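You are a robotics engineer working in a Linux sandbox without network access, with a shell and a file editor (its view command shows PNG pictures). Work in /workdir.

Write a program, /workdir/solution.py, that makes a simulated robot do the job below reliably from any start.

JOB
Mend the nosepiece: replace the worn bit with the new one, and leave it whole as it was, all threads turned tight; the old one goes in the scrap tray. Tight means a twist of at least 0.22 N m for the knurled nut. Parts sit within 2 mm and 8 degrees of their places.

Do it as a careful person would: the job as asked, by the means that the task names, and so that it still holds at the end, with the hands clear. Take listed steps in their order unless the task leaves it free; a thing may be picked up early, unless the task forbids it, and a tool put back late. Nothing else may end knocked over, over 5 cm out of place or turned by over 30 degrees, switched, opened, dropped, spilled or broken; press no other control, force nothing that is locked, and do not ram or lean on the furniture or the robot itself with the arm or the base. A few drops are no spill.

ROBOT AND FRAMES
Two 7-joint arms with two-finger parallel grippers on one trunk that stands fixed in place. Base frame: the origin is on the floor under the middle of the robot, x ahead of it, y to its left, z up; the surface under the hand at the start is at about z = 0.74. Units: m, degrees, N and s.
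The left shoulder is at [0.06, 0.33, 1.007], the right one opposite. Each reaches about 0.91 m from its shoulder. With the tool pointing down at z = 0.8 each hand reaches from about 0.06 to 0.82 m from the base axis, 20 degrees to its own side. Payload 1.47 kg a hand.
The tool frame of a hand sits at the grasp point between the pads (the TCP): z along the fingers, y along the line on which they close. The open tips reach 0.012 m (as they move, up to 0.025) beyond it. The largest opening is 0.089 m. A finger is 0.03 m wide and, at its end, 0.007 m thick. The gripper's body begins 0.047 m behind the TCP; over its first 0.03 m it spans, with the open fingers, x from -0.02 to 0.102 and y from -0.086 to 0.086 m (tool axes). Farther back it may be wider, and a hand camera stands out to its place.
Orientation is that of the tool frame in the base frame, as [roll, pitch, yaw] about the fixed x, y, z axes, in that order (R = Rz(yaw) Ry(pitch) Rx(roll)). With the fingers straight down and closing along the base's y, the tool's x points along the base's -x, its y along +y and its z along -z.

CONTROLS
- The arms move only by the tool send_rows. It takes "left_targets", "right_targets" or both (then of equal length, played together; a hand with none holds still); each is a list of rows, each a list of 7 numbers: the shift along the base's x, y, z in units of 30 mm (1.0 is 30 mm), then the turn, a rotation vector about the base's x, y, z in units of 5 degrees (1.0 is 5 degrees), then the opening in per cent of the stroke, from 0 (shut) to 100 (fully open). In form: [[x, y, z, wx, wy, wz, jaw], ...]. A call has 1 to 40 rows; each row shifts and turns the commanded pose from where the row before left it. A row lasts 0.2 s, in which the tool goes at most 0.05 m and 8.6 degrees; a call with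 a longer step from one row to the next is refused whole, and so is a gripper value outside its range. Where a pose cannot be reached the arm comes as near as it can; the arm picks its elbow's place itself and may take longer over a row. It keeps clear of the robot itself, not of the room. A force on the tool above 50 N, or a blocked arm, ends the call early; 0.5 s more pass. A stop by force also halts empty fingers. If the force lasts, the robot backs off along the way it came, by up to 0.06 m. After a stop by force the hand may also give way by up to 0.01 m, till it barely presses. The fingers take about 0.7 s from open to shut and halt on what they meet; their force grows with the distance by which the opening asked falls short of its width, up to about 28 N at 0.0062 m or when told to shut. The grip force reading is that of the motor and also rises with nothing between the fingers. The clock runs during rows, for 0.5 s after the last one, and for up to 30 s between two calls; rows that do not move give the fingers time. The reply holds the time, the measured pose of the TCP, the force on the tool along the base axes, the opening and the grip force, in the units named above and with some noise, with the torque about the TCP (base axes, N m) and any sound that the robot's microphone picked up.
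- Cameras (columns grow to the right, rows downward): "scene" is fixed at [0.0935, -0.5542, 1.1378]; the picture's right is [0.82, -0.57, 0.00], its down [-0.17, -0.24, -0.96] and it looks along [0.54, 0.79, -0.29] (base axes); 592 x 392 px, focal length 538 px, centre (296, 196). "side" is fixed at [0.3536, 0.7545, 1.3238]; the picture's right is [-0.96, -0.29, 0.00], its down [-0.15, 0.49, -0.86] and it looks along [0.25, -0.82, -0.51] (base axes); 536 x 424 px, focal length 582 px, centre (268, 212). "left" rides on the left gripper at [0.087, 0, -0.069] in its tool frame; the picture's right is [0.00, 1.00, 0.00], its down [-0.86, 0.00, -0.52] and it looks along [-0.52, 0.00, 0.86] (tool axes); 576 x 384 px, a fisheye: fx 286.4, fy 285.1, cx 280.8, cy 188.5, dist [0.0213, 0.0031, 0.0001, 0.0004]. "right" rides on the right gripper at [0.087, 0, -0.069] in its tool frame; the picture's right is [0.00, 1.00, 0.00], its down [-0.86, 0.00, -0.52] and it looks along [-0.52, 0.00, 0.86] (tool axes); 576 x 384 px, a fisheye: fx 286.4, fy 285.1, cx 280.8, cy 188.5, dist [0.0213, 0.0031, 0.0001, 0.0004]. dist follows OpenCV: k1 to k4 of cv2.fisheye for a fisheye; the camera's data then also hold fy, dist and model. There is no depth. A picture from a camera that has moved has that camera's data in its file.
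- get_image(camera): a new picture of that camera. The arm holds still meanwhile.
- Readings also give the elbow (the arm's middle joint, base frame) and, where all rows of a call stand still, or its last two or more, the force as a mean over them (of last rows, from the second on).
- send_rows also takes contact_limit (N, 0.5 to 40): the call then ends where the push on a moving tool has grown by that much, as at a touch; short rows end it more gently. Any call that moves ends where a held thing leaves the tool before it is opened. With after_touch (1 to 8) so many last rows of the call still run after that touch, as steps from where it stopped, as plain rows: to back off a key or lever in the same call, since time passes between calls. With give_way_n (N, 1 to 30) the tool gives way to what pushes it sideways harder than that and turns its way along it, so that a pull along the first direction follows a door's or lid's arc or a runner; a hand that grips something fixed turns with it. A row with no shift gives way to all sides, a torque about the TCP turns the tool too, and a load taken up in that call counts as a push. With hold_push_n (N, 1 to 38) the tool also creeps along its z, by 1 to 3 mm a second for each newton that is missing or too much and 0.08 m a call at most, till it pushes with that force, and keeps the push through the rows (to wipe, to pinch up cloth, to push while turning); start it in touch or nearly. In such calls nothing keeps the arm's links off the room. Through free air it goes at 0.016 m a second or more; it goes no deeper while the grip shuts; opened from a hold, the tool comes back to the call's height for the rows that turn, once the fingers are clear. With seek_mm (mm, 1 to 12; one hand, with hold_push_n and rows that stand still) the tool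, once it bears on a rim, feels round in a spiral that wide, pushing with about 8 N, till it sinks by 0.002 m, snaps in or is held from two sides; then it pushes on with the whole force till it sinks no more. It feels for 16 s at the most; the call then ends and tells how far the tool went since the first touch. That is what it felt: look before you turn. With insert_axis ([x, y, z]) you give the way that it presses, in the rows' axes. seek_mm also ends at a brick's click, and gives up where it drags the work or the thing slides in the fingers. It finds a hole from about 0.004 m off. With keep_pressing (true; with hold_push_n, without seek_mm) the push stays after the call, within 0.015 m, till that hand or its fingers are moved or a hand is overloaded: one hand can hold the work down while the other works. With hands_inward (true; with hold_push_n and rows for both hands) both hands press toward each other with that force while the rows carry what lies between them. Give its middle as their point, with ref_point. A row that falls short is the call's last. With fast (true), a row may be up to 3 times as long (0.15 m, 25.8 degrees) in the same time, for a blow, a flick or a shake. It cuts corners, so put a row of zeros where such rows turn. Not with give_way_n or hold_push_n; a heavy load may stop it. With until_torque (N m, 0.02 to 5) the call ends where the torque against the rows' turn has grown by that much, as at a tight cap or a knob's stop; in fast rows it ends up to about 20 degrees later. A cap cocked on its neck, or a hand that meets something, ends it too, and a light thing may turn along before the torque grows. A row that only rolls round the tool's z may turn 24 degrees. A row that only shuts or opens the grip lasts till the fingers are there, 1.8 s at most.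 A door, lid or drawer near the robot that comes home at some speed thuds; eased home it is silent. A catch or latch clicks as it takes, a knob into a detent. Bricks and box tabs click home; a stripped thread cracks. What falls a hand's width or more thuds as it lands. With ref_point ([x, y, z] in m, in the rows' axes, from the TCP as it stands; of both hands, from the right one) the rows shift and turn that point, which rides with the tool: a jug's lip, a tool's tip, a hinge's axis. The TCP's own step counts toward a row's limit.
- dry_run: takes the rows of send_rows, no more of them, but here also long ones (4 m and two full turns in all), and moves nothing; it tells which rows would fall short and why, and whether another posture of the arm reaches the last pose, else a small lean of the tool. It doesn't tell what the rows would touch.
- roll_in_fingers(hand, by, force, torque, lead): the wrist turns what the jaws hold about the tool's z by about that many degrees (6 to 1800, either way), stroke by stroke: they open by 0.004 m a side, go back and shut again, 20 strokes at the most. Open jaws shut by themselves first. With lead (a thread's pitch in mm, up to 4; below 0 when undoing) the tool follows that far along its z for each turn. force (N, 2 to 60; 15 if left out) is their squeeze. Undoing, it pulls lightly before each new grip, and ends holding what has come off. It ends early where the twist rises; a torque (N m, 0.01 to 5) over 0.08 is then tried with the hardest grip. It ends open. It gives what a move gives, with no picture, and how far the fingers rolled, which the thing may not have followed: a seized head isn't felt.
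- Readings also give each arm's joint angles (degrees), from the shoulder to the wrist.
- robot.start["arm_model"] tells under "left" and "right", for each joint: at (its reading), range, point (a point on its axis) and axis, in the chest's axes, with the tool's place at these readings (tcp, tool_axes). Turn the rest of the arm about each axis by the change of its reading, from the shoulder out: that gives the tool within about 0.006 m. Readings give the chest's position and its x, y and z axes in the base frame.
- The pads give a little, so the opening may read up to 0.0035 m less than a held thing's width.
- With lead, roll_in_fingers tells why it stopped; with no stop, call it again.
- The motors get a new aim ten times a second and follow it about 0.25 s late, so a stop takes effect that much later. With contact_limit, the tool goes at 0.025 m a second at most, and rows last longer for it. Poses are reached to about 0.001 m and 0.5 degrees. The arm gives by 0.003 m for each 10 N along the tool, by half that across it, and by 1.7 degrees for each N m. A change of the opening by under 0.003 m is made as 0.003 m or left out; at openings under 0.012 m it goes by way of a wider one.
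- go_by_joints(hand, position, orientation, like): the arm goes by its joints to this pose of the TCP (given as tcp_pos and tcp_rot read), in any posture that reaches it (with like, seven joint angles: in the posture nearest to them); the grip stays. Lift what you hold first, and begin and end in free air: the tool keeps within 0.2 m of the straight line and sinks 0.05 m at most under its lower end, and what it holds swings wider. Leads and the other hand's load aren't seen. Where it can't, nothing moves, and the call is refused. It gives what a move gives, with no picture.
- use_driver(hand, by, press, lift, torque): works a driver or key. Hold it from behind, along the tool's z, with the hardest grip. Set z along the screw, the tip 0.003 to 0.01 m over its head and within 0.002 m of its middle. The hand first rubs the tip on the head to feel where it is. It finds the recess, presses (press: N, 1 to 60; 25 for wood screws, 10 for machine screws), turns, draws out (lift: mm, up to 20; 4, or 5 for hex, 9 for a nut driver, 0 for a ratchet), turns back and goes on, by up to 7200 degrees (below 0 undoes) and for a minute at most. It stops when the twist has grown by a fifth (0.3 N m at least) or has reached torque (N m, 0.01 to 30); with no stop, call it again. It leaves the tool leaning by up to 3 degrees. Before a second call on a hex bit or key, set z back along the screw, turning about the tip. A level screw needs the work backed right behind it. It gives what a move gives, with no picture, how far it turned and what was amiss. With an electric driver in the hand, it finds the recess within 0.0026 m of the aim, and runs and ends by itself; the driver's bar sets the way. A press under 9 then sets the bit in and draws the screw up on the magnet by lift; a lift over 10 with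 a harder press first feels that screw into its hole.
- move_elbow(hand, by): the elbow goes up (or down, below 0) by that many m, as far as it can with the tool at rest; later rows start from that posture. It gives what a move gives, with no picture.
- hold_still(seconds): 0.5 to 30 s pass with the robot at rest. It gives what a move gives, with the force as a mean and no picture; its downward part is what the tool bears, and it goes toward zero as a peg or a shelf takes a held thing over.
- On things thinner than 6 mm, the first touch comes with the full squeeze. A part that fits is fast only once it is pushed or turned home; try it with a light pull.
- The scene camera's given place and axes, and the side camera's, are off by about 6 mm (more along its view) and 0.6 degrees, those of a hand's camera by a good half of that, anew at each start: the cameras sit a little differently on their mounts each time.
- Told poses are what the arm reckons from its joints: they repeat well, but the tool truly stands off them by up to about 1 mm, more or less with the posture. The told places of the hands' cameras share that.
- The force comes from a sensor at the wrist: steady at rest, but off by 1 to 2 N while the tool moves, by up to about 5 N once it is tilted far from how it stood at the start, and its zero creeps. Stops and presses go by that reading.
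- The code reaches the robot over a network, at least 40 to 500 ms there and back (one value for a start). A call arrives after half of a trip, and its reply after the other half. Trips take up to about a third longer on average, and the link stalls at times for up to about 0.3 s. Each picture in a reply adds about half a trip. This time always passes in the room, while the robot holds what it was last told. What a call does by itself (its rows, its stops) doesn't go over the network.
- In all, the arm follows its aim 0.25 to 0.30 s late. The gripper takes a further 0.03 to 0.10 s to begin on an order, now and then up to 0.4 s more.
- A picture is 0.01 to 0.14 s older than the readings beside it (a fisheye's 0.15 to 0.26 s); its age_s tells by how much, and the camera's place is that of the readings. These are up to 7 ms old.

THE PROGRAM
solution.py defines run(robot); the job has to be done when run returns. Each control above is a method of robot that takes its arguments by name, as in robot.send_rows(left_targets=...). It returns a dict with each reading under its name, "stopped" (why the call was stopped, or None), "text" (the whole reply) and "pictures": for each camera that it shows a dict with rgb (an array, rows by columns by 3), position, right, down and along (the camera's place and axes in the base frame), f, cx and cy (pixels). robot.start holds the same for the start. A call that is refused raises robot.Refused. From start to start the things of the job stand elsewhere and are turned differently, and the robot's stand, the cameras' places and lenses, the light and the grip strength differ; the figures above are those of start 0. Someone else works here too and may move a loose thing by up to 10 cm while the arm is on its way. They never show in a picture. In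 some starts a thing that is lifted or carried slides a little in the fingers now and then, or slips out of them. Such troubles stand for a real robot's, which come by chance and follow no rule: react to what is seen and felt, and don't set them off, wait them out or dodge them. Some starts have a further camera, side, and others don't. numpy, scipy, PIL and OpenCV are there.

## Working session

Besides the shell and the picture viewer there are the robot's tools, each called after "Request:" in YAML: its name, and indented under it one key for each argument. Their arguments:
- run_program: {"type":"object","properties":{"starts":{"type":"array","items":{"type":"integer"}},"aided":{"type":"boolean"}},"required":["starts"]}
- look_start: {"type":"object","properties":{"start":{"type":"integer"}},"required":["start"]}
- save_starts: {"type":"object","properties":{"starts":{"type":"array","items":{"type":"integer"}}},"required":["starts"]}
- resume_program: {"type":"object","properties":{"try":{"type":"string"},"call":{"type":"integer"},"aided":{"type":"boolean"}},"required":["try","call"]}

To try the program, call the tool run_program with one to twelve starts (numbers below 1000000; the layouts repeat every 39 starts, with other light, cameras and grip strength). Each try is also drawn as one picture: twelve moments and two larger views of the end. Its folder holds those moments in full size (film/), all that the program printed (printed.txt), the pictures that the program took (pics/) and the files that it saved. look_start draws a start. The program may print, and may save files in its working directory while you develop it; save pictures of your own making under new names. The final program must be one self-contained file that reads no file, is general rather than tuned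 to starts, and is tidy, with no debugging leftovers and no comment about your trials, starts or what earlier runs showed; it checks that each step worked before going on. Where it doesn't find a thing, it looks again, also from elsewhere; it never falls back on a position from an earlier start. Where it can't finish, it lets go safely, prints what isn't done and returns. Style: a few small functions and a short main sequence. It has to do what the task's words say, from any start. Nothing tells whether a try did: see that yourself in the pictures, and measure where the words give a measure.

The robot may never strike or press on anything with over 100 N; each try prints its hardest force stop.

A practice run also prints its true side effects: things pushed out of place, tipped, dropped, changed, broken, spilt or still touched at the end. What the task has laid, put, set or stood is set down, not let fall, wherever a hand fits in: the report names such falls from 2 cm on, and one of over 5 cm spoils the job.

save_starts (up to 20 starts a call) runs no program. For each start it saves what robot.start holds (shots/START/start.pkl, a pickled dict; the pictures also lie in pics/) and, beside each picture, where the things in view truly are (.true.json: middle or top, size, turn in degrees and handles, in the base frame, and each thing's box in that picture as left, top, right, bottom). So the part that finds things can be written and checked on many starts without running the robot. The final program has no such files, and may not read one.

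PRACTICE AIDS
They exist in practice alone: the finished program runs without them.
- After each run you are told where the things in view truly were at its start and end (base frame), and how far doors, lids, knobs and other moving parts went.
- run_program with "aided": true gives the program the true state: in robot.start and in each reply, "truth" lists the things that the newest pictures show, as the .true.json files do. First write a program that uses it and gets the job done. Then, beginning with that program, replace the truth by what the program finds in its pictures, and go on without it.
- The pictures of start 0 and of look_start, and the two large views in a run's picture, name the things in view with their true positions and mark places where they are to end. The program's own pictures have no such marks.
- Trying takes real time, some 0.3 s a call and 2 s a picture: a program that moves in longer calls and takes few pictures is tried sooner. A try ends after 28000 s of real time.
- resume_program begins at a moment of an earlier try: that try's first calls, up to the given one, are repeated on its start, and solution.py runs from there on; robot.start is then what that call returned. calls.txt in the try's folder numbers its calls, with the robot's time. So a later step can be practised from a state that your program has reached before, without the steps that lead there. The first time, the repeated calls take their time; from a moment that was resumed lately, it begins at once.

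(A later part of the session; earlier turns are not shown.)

Request:
run_program:
  starts: [78,79,81,83,86,88,90,92,96,97]
  aided: true

```text
start 78: the program ran to its end; ended at 1472 s after 707 calls; force stops 0; side effects: nose jaws was dropped, not set down; nose guide was dropped, not set down; picture: runs/039_start78/film.png
truly, at the start (base frame, m): new bit middle [0.672, -0.038, 0.789], turned -97.0 degrees; guide tube middle [0.633, 0.105, 0.835], turned -90.0 degrees; knurled nut middle [0.633, 0.105, 0.814], turned -90.0 degrees; jaw head middle [0.641, 0.105, 0.872], turned -90.0 degrees; scrap tray top [0.543, -0.095, 0.744], turned -90.0 degrees; scrap tray middle [0.543, -0.095, 0.754], turned -90.0 degrees; kitting board middle [0.669, -0.063, 0.749], turned -97.0 degrees; kitting board middle [0.633, 0.295, 0.748], turned -90.0 degrees
truly, at the end (base frame, m): new bit middle [0.633, 0.105, 0.837], turned -87.0 degrees; guide tube middle [0.633, 0.105, 0.835], turned 75.0 degrees; knurled nut middle [0.633, 0.105, 0.814], turned -121.0 degrees; jaw head middle [0.641, 0.105, 0.871], turned -91.0 degrees; worn bit middle [0.548, -0.098, 0.748], turned -149.0 degrees; scrap tray top [0.543, -0.095, 0.744], turned -90.0 degrees; kitting board middle [0.633, 0.295, 0.748], turned -90.0 degrees; leaflet middle [0.841, 0.182, 0.873], turned -85.0 degrees; scrap tray middle [0.543, -0.095, 0.754], turned -90.0 degrees; kitting board middle [0.669, -0.063, 0.749], turned -97.0 degrees
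Trying again: the jaw head slipped.
Trying again: the knurled nut slipped.
Trying again: the guide tube slipped.
Trying again: the return spring slipped.
Trying again: the worn bit slipped.
Trying again: the worn bit slipped.
Trying again: the return spring slipped.
Trying again: the guide tube slipped.
The nut is tightened with 0.58 N m.
Trying again: the jaw head slipped.
The nosepiece is mended and the worn bit lies in the scrap tray.

start 79: the program ran to its end; ended at 1343 s after 643 calls; force stops 0; side effects: nose nut was dropped, not set down; nose jaws was dropped, not set down; picture: runs/039_start79/film.png
truly, at the start (base frame, m): new bit middle [0.671, -0.155, 0.789], turned -91.0 degrees; guide tube middle [0.633, 0.005, 0.835], turned -90.0 degrees; knurled nut middle [0.633, 0.005, 0.814], turned -90.0 degrees; jaw head middle [0.641, 0.005, 0.872], turned -90.0 degrees; scrap tray top [0.543, -0.195, 0.744], turned -90.0 degrees; scrap tray middle [0.543, -0.195, 0.754], turned -90.0 degrees; kitting board middle [0.67, -0.18, 0.749], turned -91.0 degrees; kitting board middle [0.633, 0.195, 0.748], turned -90.0 degrees
truly, at the end (base frame, m): new bit middle [0.633, 0.005, 0.837], turned -75.0 degrees; guide tube middle [0.633, 0.005, 0.835], turned -110.0 degrees; knurled nut middle [0.633, 0.005, 0.814], turned 60.0 degrees; jaw head middle [0.641, 0.005, 0.871], turned -92.0 degrees; worn bit middle [0.542, -0.192, 0.748], turned 31.0 degrees; scrap tray top [0.543, -0.195, 0.744], turned -90.0 degrees; kitting board middle [0.633, 0.195, 0.748], turned -90.0 degrees
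Trying again: the jaw head slipped.
Trying again: the knurled nut slipped.
Trying again: the knurled nut slipped.
The nut is tightened with 0.37 N m.
Trying again: the jaw head slipped.
The nosepiece is mended and the worn bit lies in the scrap tray.

start 81: the program ran to its end; ended at 1242 s after 694 calls; force stops 0; side effects: none; picture: runs/039_start81/film.png
truly, at the start (base frame, m): new bit middle [0.757, 0.037, 0.789], turned -80.0 degrees; guide tube middle [0.633, 0.055, 0.835], turned -90.0 degrees; knurled nut middle [0.633, 0.055, 0.814], turned -90.0 degrees; jaw head middle [0.641, 0.055, 0.872], turned -90.0 degrees; scrap tray top [0.543, -0.145, 0.744], turned -90.0 degrees; scrap tray middle [0.543, -0.145, 0.754], turned -90.0 degrees
truly, at the end (base frame, m): new bit middle [0.633, 0.055, 0.837], turned -40.0 degrees; guide tube middle [0.633, 0.055, 0.835], turned -105.0 degrees; knurled nut middle [0.633, 0.055, 0.814], turned -107.0 degrees; jaw head middle [0.641, 0.055, 0.871], turned -91.0 degrees; worn bit middle [0.543, -0.142, 0.748], turned 30.0 degrees; scrap tray top [0.543, -0.145, 0.744], turned -90.0 degrees; kitting board middle [0.633, 0.245, 0.748], turned -90.0 degrees; kitting board middle [0.762, 0.014, 0.749], turned -80.0 degrees
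Trying again: the guide tube slipped.
Trying again: the new bit slipped.
Trying again: the new bit slipped.
Trying again: the new bit slipped.
Trying again: the return spring slipped.
Trying again: the return spring slipped.
Trying again: the guide tube slipped.
The nut is tightened with 0.36 N m.
Trying again: the jaw head slipped.
The nosepiece is mended and the worn bit lies in the scrap tray.

start 83: the program ran to its end; ended at 511 s after 292 calls; force stops 0; side effects: none; picture: runs/039_start83/film.png
truly, at the start (base frame, m): new bit middle [0.691, -0.021, 0.789], turned -91.0 degrees; guide tube middle [0.683, 0.105, 0.835], turned -90.0 degrees; knurled nut middle [0.683, 0.105, 0.814], turned -90.0 degrees; jaw head middle [0.691, 0.105, 0.872], turned -90.0 degrees; scrap tray top [0.593, -0.095, 0.744], turned -90.0 degrees; scrap tray middle [0.593, -0.095, 0.754], turned -90.0 degrees; kitting board middle [0.691, -0.046, 0.749], turned -91.0 degrees; kitting board middle [0.683, 0.295, 0.748], turned -90.0 degrees
truly, at the end (base frame, m): new bit middle [0.691, -0.021, 0.789], turned -91.0 degrees; guide tube middle [0.682, 0.104, 0.835], turned -90.0 degrees; knurled nut middle [0.683, 0.106, 0.853], turned 106.0 degrees; jaw head middle [0.56, 0.316, 0.761], turned -75.0 degrees; worn bit middle [0.683, 0.105, 0.837], turned -81.0 degrees; scrap tray top [0.593, -0.095, 0.744], turned -90.0 degrees; kitting board middle [0.683, 0.295, 0.748], turned -90.0 degrees; scrap tray middle [0.593, -0.095, 0.754], turned -90.0 degrees; kitting board middle [0.691, -0.046, 0.749], turned -91.0 degrees
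Trying again: the knurled nut slipped.
Stopped: the knurled nut could not be put in its place. Not done: take off the knurled nut; take off the guide tube; take off the return spring; lay the worn bit in the scrap tray; put on the new bit; put on the return spring; put on the guide tube; put on the knurled nut; tighten the nut; put on the jaw head.

start 86: the program ran to its end; ended at 1440 s after 695 calls; force stops 0; side effects: nose guide was dropped, not set down; nose jaws was dropped, not set down; picture: runs/039_start86/film.png
truly, at the start (base frame, m): new bit middle [0.648, -0.123, 0.789], turned -80.0 degrees; guide tube middle [0.633, 0.005, 0.835], turned -90.0 degrees; knurled nut middle [0.633, 0.005, 0.814], turned -90.0 degrees; jaw head middle [0.641, 0.005, 0.872], turned -90.0 degrees; scrap tray top [0.543, -0.195, 0.744], turned -90.0 degrees; scrap tray middle [0.543, -0.195, 0.754], turned -90.0 degrees; kitting board middle [0.652, -0.148, 0.749], turned -80.0 degrees
truly, at the end (base frame, m): new bit middle [0.633, 0.005, 0.837], turned -73.0 degrees; guide tube middle [0.633, 0.005, 0.835], turned -71.0 degrees; knurled nut middle [0.633, 0.005, 0.814], turned -43.0 degrees; jaw head middle [0.641, 0.005, 0.871], turned -94.0 degrees; worn bit middle [0.543, -0.193, 0.748], turned 31.0 degrees; scrap tray top [0.543, -0.195, 0.744], turned -90.0 degrees; kitting board middle [0.633, 0.195, 0.748], turned -90.0 degrees
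Trying again: the jaw head slipped.
Trying again: the knurled nut slipped.
Trying again: the guide tube slipped.
Trying again: the return spring slipped.
Trying again: the guide tube slipped.
Trying again: the guide tube slipped.
The nut is tightened with 0.36 N m.
Trying again: the jaw head slipped.
Trying again: the jaw head slipped.
The nosepiece is mended and the worn bit lies in the scrap tray.

start 88: the program ran to its end; ended at 875 s after 603 calls; force stops 0; side effects: nose bit worn was dropped, not set down; picture: runs/039_start88/film.png
truly, at the start (base frame, m): new bit middle [0.72, 0.086, 0.789], turned -68.0 degrees; guide tube middle [0.683, 0.205, 0.835], turned -90.0 degrees; knurled nut middle [0.683, 0.205, 0.814], turned -90.0 degrees; jaw head middle [0.691, 0.205, 0.872], turned -90.0 degrees; scrap tray top [0.593, 0.005, 0.744], turned -90.0 degrees; kitting board middle [0.683, 0.395, 0.748], turned -90.0 degrees; scrap tray middle [0.593, 0.005, 0.754], turned -90.0 degrees
truly, at the end (base frame, m): new bit middle [0.72, 0.086, 0.789], turned -68.0 degrees; return spring middle [0.553, 0.205, 0.751], turned -117.0 degrees; guide tube middle [0.529, 0.357, 0.751], turned -48.0 degrees; knurled nut middle [0.552, 0.274, 0.749], turned -77.0 degrees; jaw head middle [0.484, 0.395, 0.749], turned 10.0 degrees; worn bit middle [0.724, 0.125, 0.744], turned 84.0 degrees; scrap tray top [0.593, 0.005, 0.744], turned -90.0 degrees; kitting board middle [0.683, 0.395, 0.748], turned -90.0 degrees; scrap tray middle [0.593, 0.005, 0.754], turned -90.0 degrees; kitting board middle [0.729, 0.062, 0.749], turned -68.0 degrees
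Trying again: the jaw head slipped.
Trying again: the jaw head slipped.
Trying again: the guide tube slipped.
Trying again: the worn bit slipped.
Stopped: the worn bit was not found. Not done: lay the worn bit in the scrap tray; put on the new bit; put on the return spring; put on the guide tube; put on the knurled nut; tighten the nut; put on the jaw head.

start 90: the program ran to its end; ended at 1105 s after 527 calls; force stops 0; side effects: nose bit worn was dropped, not set down; picture: runs/039_start90/film.png
truly, at the start (base frame, m): new bit middle [0.733, -0.065, 0.789], turned -91.0 degrees; guide tube middle [0.683, 0.105, 0.835], turned -90.0 degrees; knurled nut middle [0.683, 0.105, 0.814], turned -90.0 degrees; jaw head middle [0.691, 0.105, 0.872], turned -90.0 degrees; scrap tray top [0.593, -0.095, 0.744], turned -90.0 degrees; scrap tray middle [0.593, -0.095, 0.754], turned -90.0 degrees; kitting board middle [0.683, 0.295, 0.748], turned -90.0 degrees
truly, at the end (base frame, m): new bit middle [0.683, 0.105, 0.837], turned -81.0 degrees; guide tube middle [0.683, 0.105, 0.835], turned -104.0 degrees; knurled nut middle [0.683, 0.105, 0.814], turned -121.0 degrees; jaw head middle [0.691, 0.105, 0.872], turned -92.0 degrees; worn bit middle [0.602, -0.102, 0.748], turned 28.0 degrees; scrap tray top [0.593, -0.095, 0.744], turned -90.0 degrees; kitting board middle [0.683, 0.295, 0.748], turned -90.0 degrees; scrap tray middle [0.593, -0.095, 0.754], turned -90.0 degrees
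Trying again: the return spring slipped.
Trying again: the worn bit slipped.
The nut is tightened with 0.37 N m.
Trying again: the jaw head slipped.
Trying again: the jaw head slipped.
The nosepiece is mended and the worn bit lies in the scrap tray.

start 92: the program ran to its end; ended at 1164 s after 524 calls; force stops 0; side effects: none; picture: runs/039_start92/film.png
truly, at the start (base frame, m): new bit middle [0.657, -0.139, 0.789], turned -81.0 degrees; guide tube middle [0.633, 0.005, 0.835], turned -90.0 degrees; knurled nut middle [0.633, 0.005, 0.814], turned -90.0 degrees; jaw head middle [0.641, 0.005, 0.872], turned -90.0 degrees; scrap tray top [0.543, -0.195, 0.744], turned -90.0 degrees; kitting board middle [0.633, 0.195, 0.748], turned -90.0 degrees; scrap tray middle [0.543, -0.195, 0.754], turned -90.0 degrees; kitting board middle [0.661, -0.163, 0.749], turned -81.0 degrees
truly, at the end (base frame, m): new bit middle [0.633, 0.005, 0.837], turned -73.0 degrees; guide tube middle [0.633, 0.005, 0.835], turned 16.0 degrees; knurled nut middle [0.633, 0.005, 0.814], turned -121.0 degrees; jaw head middle [0.641, 0.005, 0.872], turned -91.0 degrees; worn bit middle [0.545, -0.198, 0.748], turned 30.0 degrees; scrap tray top [0.543, -0.195, 0.744], turned -90.0 degrees; kitting board middle [0.633, 0.195, 0.748], turned -90.0 degrees
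Trying again: the guide tube slipped.
Trying again: the worn bit slipped.
Trying again: the guide tube slipped.
The nut is tightened with 0.38 N m.
The nosepiece is mended and the worn bit lies in the scrap tray.

start 96: the program ran to its end; ended at 3895 s after 2173 calls; force stops 0; side effects: none; picture: runs/039_start96/film.png
truly, at the start (base frame, m): new bit middle [0.746, -0.026, 0.789], turned -94.0 degrees; guide tube middle [0.633, 0.055, 0.835], turned -90.0 degrees; knurled nut middle [0.633, 0.055, 0.814], turned -90.0 degrees; jaw head middle [0.641, 0.055, 0.872], turned -90.0 degrees; scrap tray top [0.543, -0.145, 0.744], turned -90.0 degrees; scrap tray middle [0.543, -0.145, 0.754], turned -90.0 degrees; kitting board middle [0.633, 0.245, 0.748], turned -90.0 degrees; kitting board middle [0.744, -0.051, 0.749], turned -94.0 degrees
truly, at the end (base frame, m): new bit middle [0.633, 0.055, 0.837], turned -30.0 degrees; return spring middle [0.633, 0.056, 0.82], turned -73.0 degrees; guide tube middle [0.499, 0.195, 0.767], turned 135.0 degrees; knurled nut middle [0.503, 0.125, 0.749], turned -90.0 degrees; jaw head middle [0.511, 0.265, 0.761], turned -82.0 degrees; worn bit middle [0.542, -0.142, 0.748], turned 29.0 degrees; scrap tray top [0.543, -0.145, 0.744], turned -90.0 degrees; kitting board middle [0.633, 0.245, 0.748], turned -90.0 degrees
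Trying again: the guide tube slipped.
Trying again: the return spring slipped.
Trying again: the guide tube slipped.
Stopped: stopped in row 4 (left hand): the arm was blocked; the commanded pose is now the measured one. Not done: put on the guide tube; put on the knurled nut; tighten the nut; put on the jaw head.

start 97: the program ran to its end; ended at 1135 s after 610 calls; force stops 0; side effects: nose guide was dropped, not set down; nose jaws was dropped, not set down; picture: runs/039_start97/film.png
truly, at the start (base frame, m): new bit middle [0.684, -0.103, 0.789], turned -114.0 degrees; guide tube middle [0.633, 0.055, 0.835], turned -90.0 degrees; knurled nut middle [0.633, 0.055, 0.814], turned -90.0 degrees; jaw head middle [0.641, 0.055, 0.872], turned -90.0 degrees; scrap tray top [0.543, -0.145, 0.744], turned -90.0 degrees; scrap tray middle [0.543, -0.145, 0.754], turned -90.0 degrees; kitting board middle [0.633, 0.245, 0.748], turned -90.0 degrees; kitting board middle [0.674, -0.126, 0.749], turned -114.0 degrees
truly, at the end (base frame, m): new bit middle [0.633, 0.055, 0.837], turned -104.0 degrees; guide tube middle [0.633, 0.055, 0.835], turned -74.0 degrees; knurled nut middle [0.633, 0.055, 0.814], turned -118.0 degrees; jaw head middle [0.641, 0.055, 0.871], turned -91.0 degrees; worn bit middle [0.542, -0.142, 0.748], turned 29.0 degrees; scrap tray top [0.543, -0.145, 0.744], turned -90.0 degrees; kitting board middle [0.633, 0.245, 0.748], turned -90.0 degrees
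Trying again: the jaw head slipped.
Trying again: the guide tube slipped.
Trying again: the guide tube slipped.
The nut is tightened with 0.44 N m.
Trying again: the jaw head slipped.
The nosepiece is mended and the worn bit lies in the scrap tray.
```

```bash
cd /workdir; ls; wc -l p*.py dev.py; cat build.sh; cat sq.sh; cat s_all.py
```

```text
build.sh
data2.py
data3.py
dev.py
e1.py
e2.py
e3.py
ed.py
elb.py
exp1.py
kin.py
last.sh
lg.sh
lib0.py
lib1.py
lib2.py
main.py
main_032.py
main_old.py
ov.py
p1_head.py
p2_vision.py
p3_hand.py
p4_job.py
pics
run2.py
runs
s_all.py
s_exp.py
s_worn.py
shots
show.py
sm.sh
solution.py
sq.sh
start0
t1.py
t10.py
t11.py
t12.py
t13.py
t14.py
t15.py
t16.py
t17.py
t18.py
t19.py
t2.py
t3.py
t4.py
t5.py
t6.py
t7.py
t8.py
t9.py
tools.py
v
v1a.py
v2a.py
vis.py
vis1.py
vis2.py
  114 p1_head.py
  303 p2_vision.py
  124 p3_hand.py
  673 p4_job.py
   77 dev.py
 1291 total
#!/bin/bash
cd /workdir; cat p1_head.py p2_vision.py p3_hand.py p4_job.py > main.py
if [ "$1" = final ]; then cp main.py solution.py; else cat main.py dev.py $1 > solution.py; fi
python3 -c "import ast;ast.parse(open('solution.py').read())"; python3 -c "
from main import *
print(rotation(attitude()).as_euler('xyz',degrees=True), rotation(attitude(30,20,0)).as_matrix().round(2))"; wc -l main.py
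#!/bin/bash
# compact log: sq.sh RUN
grep -E '^ *(! [a-z_]* (Out|Tr|Ref)|SAY|LOCATE|INJECT|> (bring|tip|put_on|take_off|scrap)|< (close_on|come_down) F)' /workdir/runs/$1/log.txt | tr -s ' ' | sed -E 's/^ //; s/ @[0-9.]* [0-9.]*s$//; s/err \[[^]]*\] [a-z ]*/T/; s/err None [a-z ]*/T/; s/LOCATE/L/; s/SAY Trying again: the //' | cut -c1-150 | cat -n | sed 's/^ *//'

def SETUP():
    INJECT.update({n: 2 for n in _NAMES}); _S['rate'] = 0.8
```

```bash
cd /workdir; cat p1_head.py p2_vision.py
```

```text
"""Replaces the worn bit of the nosepiece with the left hand, guided by its camera and by touch.

The jaw head, nut, guide tube and spring come off and are stood on the bench; the worn bit goes
into the scrap tray, the new one into the nose, and the parts go back in reverse order.
Lengths are in metres and angles in degrees.
"""
from contextlib import suppress
from dataclasses import dataclass, replace
from itertools import product

import cv2
import numpy as np
from scipy.optimize import least_squares
from scipy.spatial.distance import cdist
from scipy.spatial.transform import Rotation

UP = np.array([0.0, 0.0, 1.0])
STROKE = 0.089          # widest opening of the fingers
FINGER = 0.025          # the nearly shut fingertips reach this far beyond the TCP
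ROOM = 0.016            # how much wider than a part the fingers open
THINNEST = 0.0045       # anything thinner between the fingers may be the tray's wall
SHOULDER = np.array([0.06, 0.33])
POSTURE = [25, 7, 0, 100, 0, 73, -150]     # joint angles with the elbow upright, far from their ends
BOLTS = np.array([[0.04, 0.05], [0.04, -0.05], [-0.04, -0.05], [-0.04, 0.05]])   # from the nose's axis
STATIONS = np.array([[0, 0], [0.01, 0.19], [-0.03, -0.17]])     # over the fixture, the board and the tray
PLATE = 0.012           # top of the fixture's plate, over the bench
TRAVEL = 0.22           # height of the TCP over the bench at which a load clears the nose
NEAREST = 0.32          # nearer to the trunk than this the hand cannot turn freely
TIP_DIRECTION = -100    # where the fingers point when they are laid level to stand a part up
TIGHT = 0.22            # the least twist that the nut must have, in N m
TRIES = 20


class Trouble(Exception):
    """A step cannot be finished."""


class Slipped(Trouble):
    """The load has left the fingers, or they now hold it elsewhere."""


class OutOfReach(Trouble):
    """The arm does not get to a pose in its present posture."""


@dataclass(frozen=True)
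class Part:
    name: str
    material: str
    profile: tuple      # cylinders (from, to, radius) along its axis, from the foot up
    length: float
    width: float        # across the place where it is gripped
    hold: float         # height of the TCP over its foot when it is gripped upright
    seat: float         # height of its foot over the bench when it is in the nose
    feeler: float       # opening at which the fingertips rest on its top
    match: float        # a silhouette that fits better than this is taken for the part

    @property
    def radius(self):
        return max(radius for _, _, radius in self.profile)

    @property
    def middle(self):
        """Half the height of its coloured body."""
        return self.profile[-1][1] / 2


BIT_PROFILE = ((0, 0.05, 0.003), (0.01, 0.013, 0.0055), (0.05, 0.082, 0.002))
TUBE_PROFILE = ((0, 0.042, 0.0093), (0.01, 0.013, 0.0125), (0.042, 0.054, 0.007))
JAW_HEAD = Part('jaw head', 'brass', ((0, 0.025, 0.011),), 0.043, 0.022, 0.029, 0.110, 0.0, 0.52)
NUT = Part('knurled nut', 'black', ((0, 0.018, 0.018),), 0.018, 0.036, 0.029, 0.070, 0.030, 0.66)
TUBE = Part('guide tube', 'steel', TUBE_PROFILE, 0.054, 0.0187, 0.043, 0.068, 0.009, 0.57)
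SPRING = Part('return spring', 'blue', ((0, 0.022, 0.006),), 0.022, 0.012, 0.0365, 0.069, 0.009, 0.6)
WORN_BIT = Part('worn bit', 'dark', BIT_PROFILE, 0.082, 0.006, 0.050, 0.056, 0.0, 0.53)
NEW_BIT = Part('new bit', 'brass', BIT_PROFILE, 0.082, 0.006, 0.050, 0.056, 0.0, 0.42)


# ---------------------------------------------------------------- geometry

def toward(angle):
    return np.array([np.cos(np.radians(angle)), np.sin(np.radians(angle))])


def bearing(xy):
    return np.degrees(np.arctan2(xy[1], xy[0]))


def turned(xy, angle):
    return np.asarray(xy) @ np.array([toward(angle), toward(angle + 90)])


def wrapped(angle, middle):
    return middle + (angle - middle + 180) % 360 - 180


def distance(a, b):
    return np.linalg.norm(np.subtract(a[:2], b[:2]))


def grid(middle, half, step, z):
    """Level grid of points: rows run along x, columns along y."""
    line = np.arange(-round(half / step), round(half / step) + 1) * step
    x, y = np.meshgrid(middle[0] + line, middle[1] + line, indexing='ij')
    return np.stack([x, y, np.full_like(x, z)], -1)


def blur(image, sigma):
    return cv2.GaussianBlur(image, (0, 0), sigma)


def ramp(value, zero, one):
    return np.clip((value - zero) / (one - zero), 0, 1)


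# ---------------------------------------------------------------- seeing

class View:
    """A picture of the hand's fisheye camera, read with what is known of the workplace.

    A view from the same pose before any part was loose tells the parts from the things that belong there.
    """

    CLEAR_ROWS = 230    # the fingers hide what lies below

    def __init__(self, picture, job, before=None):
        self.picture, self.job, self.before, self.maps = picture, job, before, {}
        self.rgb = picture['rgb'].astype(np.float32)
        self.set_mount(job.mount)

    def set_mount(self, mount):
        """Takes in the camera's shift and turn on its seat."""
        axes = np.array([self.picture[k] for k in ('right', 'down', 'along')])
        self.eye = self.picture['position'] + mount[:3] @ axes
        self.axes = axes.T @ Rotation.from_rotvec(mount[3:]).as_matrix()

    def pixels(self, points):
        lens, p = self.picture, (points - self.eye) @ self.axes
        radius = np.hypot(p[..., 0], p[..., 1]) + 1e-9
        angle = np.arctan2(radius, p[..., 2])
        scale = angle * np.polyval([*lens['dist'][::-1], 1], angle ** 2) / radius
        return p[..., :2] * scale[..., None] * [lens['f'], lens['fy']] + [lens['cx'], lens['cy']]

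    def level(self, z):
        """Where the ray of each pixel comes down to a height."""
        lens, (row, column) = self.picture, np.indices(self.rgb.shape[:2])
        p = np.stack([(column - lens['cx']) / lens['f'], (row - lens['cy']) / lens['fy']], -1)
        angle = radius = np.linalg.norm(p, axis=-1, keepdims=True) + 1e-9
        for _ in range(3):
            angle = radius / np.polyval([*lens['dist'][::-1], 1], angle ** 2)
        rays = np.concatenate([p / radius * np.sin(angle), np.cos(angle)], -1) @ self.axes.T
        return self.eye + rays * (z - self.eye[2]) / np.minimum(rays[..., 2:], -0.01)

    def sees(self, points):
        u, v = np.moveaxis(self.pixels(points), -1, 0)
        return (v > 0) & (v < self.CLEAR_ROWS) & (abs(u - self.picture['cx']) < 240) & ~self.behind_nose(points)

    def behind_nose(self, points, radius=0.017):
        if self.job.nose is None:
            return np.False_
        sight, off = self.eye - points, self.job.nose - points[..., :2]
        share = np.clip((off * sight[..., :2]).sum(-1) / ((sight[..., :2] ** 2).sum(-1) + 1e-9), 0, 1)
        gap = np.linalg.norm(off - share[..., None] * sight[..., :2], axis=-1)
        return (gap < radius) & (points[..., 2] + share * sight[..., 2] < self.job.bench + 0.1)

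    def sample(self, image, points):
        return cv2.remap(image, self.pixels(points).astype(np.float32), None, cv2.INTER_LINEAR)

    def shades(self, around=0):
        """Brightness, red over blue and red over green, as logarithms relative to the bench.

        They are those of each pixel, or the median of a square of that many pixels around it.
        """
        rgb = cv2.medianBlur(self.picture['rgb'], around) if around else blur(self.rgb, 0.7)
        r, g, b = np.moveaxis(np.log((rgb + 4.0) / (self.job.bench_colour + 4)), -1, 0)
        return g, r - b, r - g

    def map_of(self, material):
        """How much each pixel looks like the material, from 0 to 1."""
        if material not in self.maps:
            compare = self.before and material not in ('brass', 'bench')
            self.maps[material] = np.float32(self.newly_like(material) if compare else self.likeness(material))
        return self.maps[material]

    def newly_like(self, material):
        """The likeness where the picture differs from the one before, by more than a shadow or the bared nose."""
        points = self.level(self.job.bench + PLATE / 2)
        ratio = np.log((blur(self.rgb, 0.8) + 8) / (blur(self.before.sample(self.before.rgb, points), 0.8) + 8))
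        shaded = np.maximum(ramp(ratio.max(-1), 0.04, 0.12), ramp(ratio.min(-1), -0.2, -0.38))
        new = np.maximum(shaded, ramp(np.ptp(ratio, axis=-1), 0.06, 0.14)) * ~self.behind_nose(points, 0.02)
        return new * self.likeness(material)

    def likeness(self, material):
        light, warm, red = self.shades()
        light_round, warm_round, red_round = self.shades(61 if material == 'steel' else 21)
        grey = ramp(warm, -0.07, -0.21) * ramp(warm, -0.9, -0.7)
        redness = red / np.maximum(warm, 0.1)
        red_contrast = light + red - light_round - red_round
        if material == 'steel':
            stands_out = np.maximum(ramp(warm_round, -0.22, -0.14), ramp(light - light_round, 0.05, 0.2))
            return grey * ramp(light, -0.85, -0.6) * (1 if self.before else stands_out)
        if material == 'brass':
            before_blue = ramp(warm_round, -0.6, -0.9) * ramp(warm, -0.7, -0.3) * ramp(red_contrast, 0.2, 0.5)
            return np.maximum(ramp(warm, 0.1, 0.55), before_blue) * ramp(redness, 0.75, 0.55)
        if material == 'dark':
            in_red = ramp(red_round - red, 0.1, 0.35) * ramp(light, -0.3, -0.55) * ramp(red_round, 0.25, 0.4)
            return np.maximum(ramp(red_contrast, -0.2, -0.45) * ramp(red, 0.5, 0.3), in_red)
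        return {'black': np.maximum(grey * ramp(light, -0.25, -0.5), ramp(light, -1.0, -1.3) * ramp(warm, 0.3, 0.1)),
                'blue': ramp(warm, -0.3, -0.55) * cv2.dilate(ramp(warm, -0.65, -0.9), np.ones((7, 7))),
                'red': ramp(red, 0.3, 0.7) * ramp(redness, 0.6, 0.8),
                'bench': ramp(abs(warm), 0.2, 0.1) * ramp(light, -1.0, -0.7)}[material]


def hull(views, material, points):
    """How much the points look like the material in every view that sees them."""
    seen = np.array([view.sees(points) for view in views])
    like = np.array([view.sample(view.map_of(material), points) for view in views])
    return np.where(seen, like, 1).min(0) * seen.any(0)


def dark_spots(plan, step):
    """How much darker each place of a plan view is than a ring round it."""
    light = np.log(plan.mean(2) + 8)
    soft = blur(light, 0.001 / step)
    ring = [np.roll(soft, np.round(toward(a) * 0.007 / step).astype(int), (0, 1)) for a in range(0, 360, 30)]
    return np.sort(ring, 0)[2] - blur(light, 0.002 / step)


def spot_fixture(view, middle, half, z, turns):
    """The likeliest place of the plate's four bolts round a red body: score, [x, y] and turn."""
    points = grid(middle, half, 0.001, z)
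    spots = cv2.dilate(np.clip(dark_spots(view.sample(view.rgb, points), 0.001), 0, 0.25), np.ones((3, 3)))
    body = blur(view.sample(view.rgb, points + 0.035 * UP), 4) + 8
    red = np.clip(np.log(body[..., 0] / body[..., 1]) - 0.2, 0, 0.3)
    found = []
    for turn in turns:
        shifts = np.round(turned(BOLTS, turn) / 0.001).astype(int)
        score = blur(red + sum(np.roll(spots, -shift, (0, 1)) for shift in shifts), 1)
        found.append((score.max(), points.reshape(-1, 3)[score.argmax(), :2], turn))
    return max(found, key=lambda f: f[0])


def bolt_pixel(view, xy, z):
    """The exact pixel of the bolt near a place, or None where it is hidden."""
    points = grid(xy, 0.016, 0.00025, z)
    plan = view.sample(view.rgb, points)
    spots = dark_spots(plan, 0.00025)[40:-40, 40:-40]
    middle = points[40:-40, 40:-40].reshape(-1, 3)[spots.argmax()]
    if spots.max() < 0.15 or not view.sees(middle):
        return None
    light = plan.mean(2)
    for _ in range(3):
        off = np.linalg.norm(points - middle, axis=-1)
        dark, bright = np.median(light[off < 0.0035]), np.median(light[(off > 0.006) & (off < 0.0075)])
        weight = (ramp(light, bright * 0.75 + dark * 0.25, bright * 0.25 + dark * 0.75) + 1e-6) * (off < 0.006)
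        middle = np.average(points.reshape(-1, 3), 0, weight.ravel())
    return view.pixels(middle)


def calibrate(views, xy, turn, z):
    """Fits the camera's mount and the fixture's place to the bolts: mount, [x, y], turn; or None."""
    marks = []
    for view in views:
        _, seen_at, _ = spot_fixture(view, xy, 0.09, z, [turn])
        marks += [(view, bolt, bolt_pixel(view, seen_at + turned(bolt, turn), z)) for bolt in BOLTS]
    marks = [mark for mark in marks if mark[2] is not None]

    def misfit(v):
        for view in views:
            view.set_mount(v[:6])
        errors = [view.pixels(np.r_[v[6:8] + turned(bolt, v[8]), z]) - pixel for view, bolt, pixel in marks]
        return np.r_[np.ravel(errors) / 0.4, v[:6] / [0.004, 0.004, 0.007, 0.007, 0.007, 0.007]]

    fit = least_squares(misfit, np.r_[np.zeros(6), xy, turn], loss='cauchy', x_scale=[0.001] * 8 + [0.3])
    good = np.linalg.norm(misfit(fit.x)[:-6].reshape(-1, 2), axis=1) < 2.5
    return (fit.x[:6], fit.x[6:8], fit.x[8]) if good.sum() >= 7 else None


@dataclass
class Pose:
    """Where a part is. Standing, its feed tube points along heading; lying, its top end does."""
    part: Part
    values: np.ndarray  # the middle's x, y, z, then heading, tilt and roll
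    match: float = 0.0

    @property
    def middle(self):
        return self.values[:3]

    @property
    def heading(self):
        return self.values[3]

    @property
    def upright(self):
        return self.values[4] < 45

    @property
    def underside(self):
        """Height of what it rests on, under its middle."""
        return self.middle[2] - (self.part.middle if self.upright else self.part.radius)

    def place(self, points):
        """From the part's own axes, with the origin at its foot, into the base frame."""
        turn = Rotation.from_euler('ZYZ', self.values[3:], degrees=True).as_matrix()
        return (np.asarray(points) - UP * self.part.middle) @ turn.T + self.middle


def outline(part):
    """The part as convex pieces, each the points of two circles."""
    circle = np.array([[*toward(a), 0] for a in range(0, 360, 20)])
    pieces = [np.r_[circle * r + low * UP, circle * r + high * UP] for low, high, r in part.profile]
    if part is JAW_HEAD:
        disc = Rotation.from_euler('y', -45, degrees=True).apply(circle * 0.003)
        pieces.append(np.r_[disc + [0.009, 0, 0.022], disc + [0.025, 0, 0.007]])
    return np.array(pieces)


def overlap(view, material, pieces):
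    """Intersection over union of the pieces' silhouette with the material in and round it."""
    pixels, like = view.pixels(pieces), view.map_of(material)
    low = np.maximum(pixels.min((0, 1)).astype(int) - 7, 0)
    high = np.minimum(pixels.max((0, 1)).astype(int) + 8, (like.shape[1], view.CLEAR_ROWS))
    like = like[low[1]:high[1], low[0]:high[0]]
    if min(like.shape) < 2:
        return 0.0
    fine = np.zeros(np.multiply(like.shape, 4), np.uint8)
    for piece in pixels:
        cv2.fillConvexPoly(fine, cv2.convexHull(np.round((piece - low) * 4 + 1.5).astype(np.int32)), 255)
    shape = cv2.resize(fine, like.shape[::-1], interpolation=cv2.INTER_AREA) / np.float32(255)
    common = (shape * like).sum()
    return common / (shape.sum() + (like * cv2.dilate(shape, np.ones((13, 13)))).sum() - common + 1e-6)


def refined(views, pose, steps, rounds):
    """Moves a pose to where its silhouettes fit best; the steps (the first along its heading) halve each round."""
    part, pieces, job = pose.part, outline(pose.part), views[0].job
    views = [view for view in views if view.sees(pose.middle)]
    weight = (1 if pose.upright else 0.93) / max(len(views), 1)     # a lying pose has more freedom to fit

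    def scored(values):
        shape = Pose(part, values).place(pieces)
        return Pose(part, values, weight * sum(overlap(view, part.material, shape) for view in views))

    def possible(trial):
        lowest = trial.middle[2] - abs(toward(trial.values[4])[0]) * part.middle
        return (abs(trial.values[4] - 90 * (not pose.upright)) < 35 and lowest > job.bench - 0.004
                and trial.underside > job.floor(trial.middle) - 0.004)

    best, moves = scored(pose.values), np.diag(steps)[np.nonzero(steps)].astype(float)
    moves[:, :2] = turned(moves[:, :2], pose.heading)
    for size, _, move in product(0.5 ** np.arange(rounds), range(2), moves):
        for step in (move * size, -move * size):
            while (trial := scored(best.values + step)).match > best.match + 1e-4 and possible(trial):
                best = trial
    return best


def blobs(views, material, xy, half):
    """Middles and long axes of the patches of a material that the views agree on."""
    for height in (0.006, 0.02, 0.05):
        points = grid(xy, half, 0.0015, views[0].job.bench + height)
        count, labels, stats, _ = cv2.connectedComponentsWithStats(np.uint8(hull(views, material, points) > 0.4))
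        for label in range(1, count):
            if 4 <= stats[label, cv2.CC_STAT_AREA] <= 1300:
                patch = points[labels == label][:, :2]
                yield patch.mean(0), bearing(np.linalg.eigh(np.cov(patch.T))[1][:, 1])


def guesses(part, xy, axis, floor, spacing=45):
    """The ways in which a part may stand or lie at a place."""
    headings = axis + np.arange(0, 360, spacing)
    poses = [(part.middle, heading, 0, 0) for heading in (headings if part is JAW_HEAD else [20])]
    poses += product([part.radius], headings, [90], (-76, 76, 180) if part is JAW_HEAD else [0])
    return [Pose(part, np.array([*xy, floor + 0.002 + z, *angles])) for z, *angles in poses]


def locate(views, part, xy, half, ruled_out):
    """The pose that best explains the views, or None."""
    floor = views[0].job.floor

    def improved(pose, rounds):
        heading = 12 if part is JAW_HEAD or not pose.upright else 0
        tilt = 0 if pose.upright else 6
        along = 0.002 if pose.upright else part.length / 10
        return refined(views, pose, [along, 0.002, 0.003, heading, tilt, 2 * tilt * (part is JAW_HEAD)], rounds)

    poses = [pose for middle, axis in blobs(views, part.material, xy, half) if not ruled_out(middle)
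             for pose in guesses(part, middle, axis, floor(middle)) if not (part is WORN_BIT and pose.upright)]
    for rounds, keep in ((0, 24), (1, 5), (3, 1), (4, 1)):
        if len(poses) == 1 and not poses[0].upright:
            middle, heading = poses[0].middle[:2], poses[0].heading
            poses += [pose for pose in guesses(part, middle, heading, floor(middle), 180) if not pose.upright]
        poses = [improved(pose, rounds) for pose in poses]
        poses = sorted((p for p in poses if not ruled_out(p.middle)), key=lambda p: -p.match)[:keep]
    return poses[0] if poses else None


def upside_down(views, nut):
    """Whether a standing nut shows its wide bore."""
    def light(radius):
        ring = nut.place([[[*toward(a) * radius, NUT.length] for a in range(0, 360, 15)]])
        return np.median([view.sample(view.rgb, ring) for view in views])
    return light(0.0118) < 0.7 * light(0.0158)


def spot_tray(view, xy, bench):
    """The middle of the largest red patch, the sides of its rectangle and the first side's heading; or None."""
    points = grid(xy, 0.3, 0.002, bench + 0.028)
    red = cv2.morphologyEx(np.uint8(hull([view], 'red', points) > 0.5), cv2.MORPH_CLOSE, np.ones((7, 7)))
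    patches = cv2.findContours(red, cv2.RETR_EXTERNAL, cv2.CHAIN_APPROX_SIMPLE)[0]
    patch = max(patches, key=cv2.contourArea, default=None)
    if patch is None or cv2.contourArea(patch) < 750:
        return None
    middle, sides, heading = cv2.minAreaRect(np.float32(points[patch[:, 0, 1], patch[:, 0, 0], :2]))
    return np.array(middle), np.array(sides), heading
```

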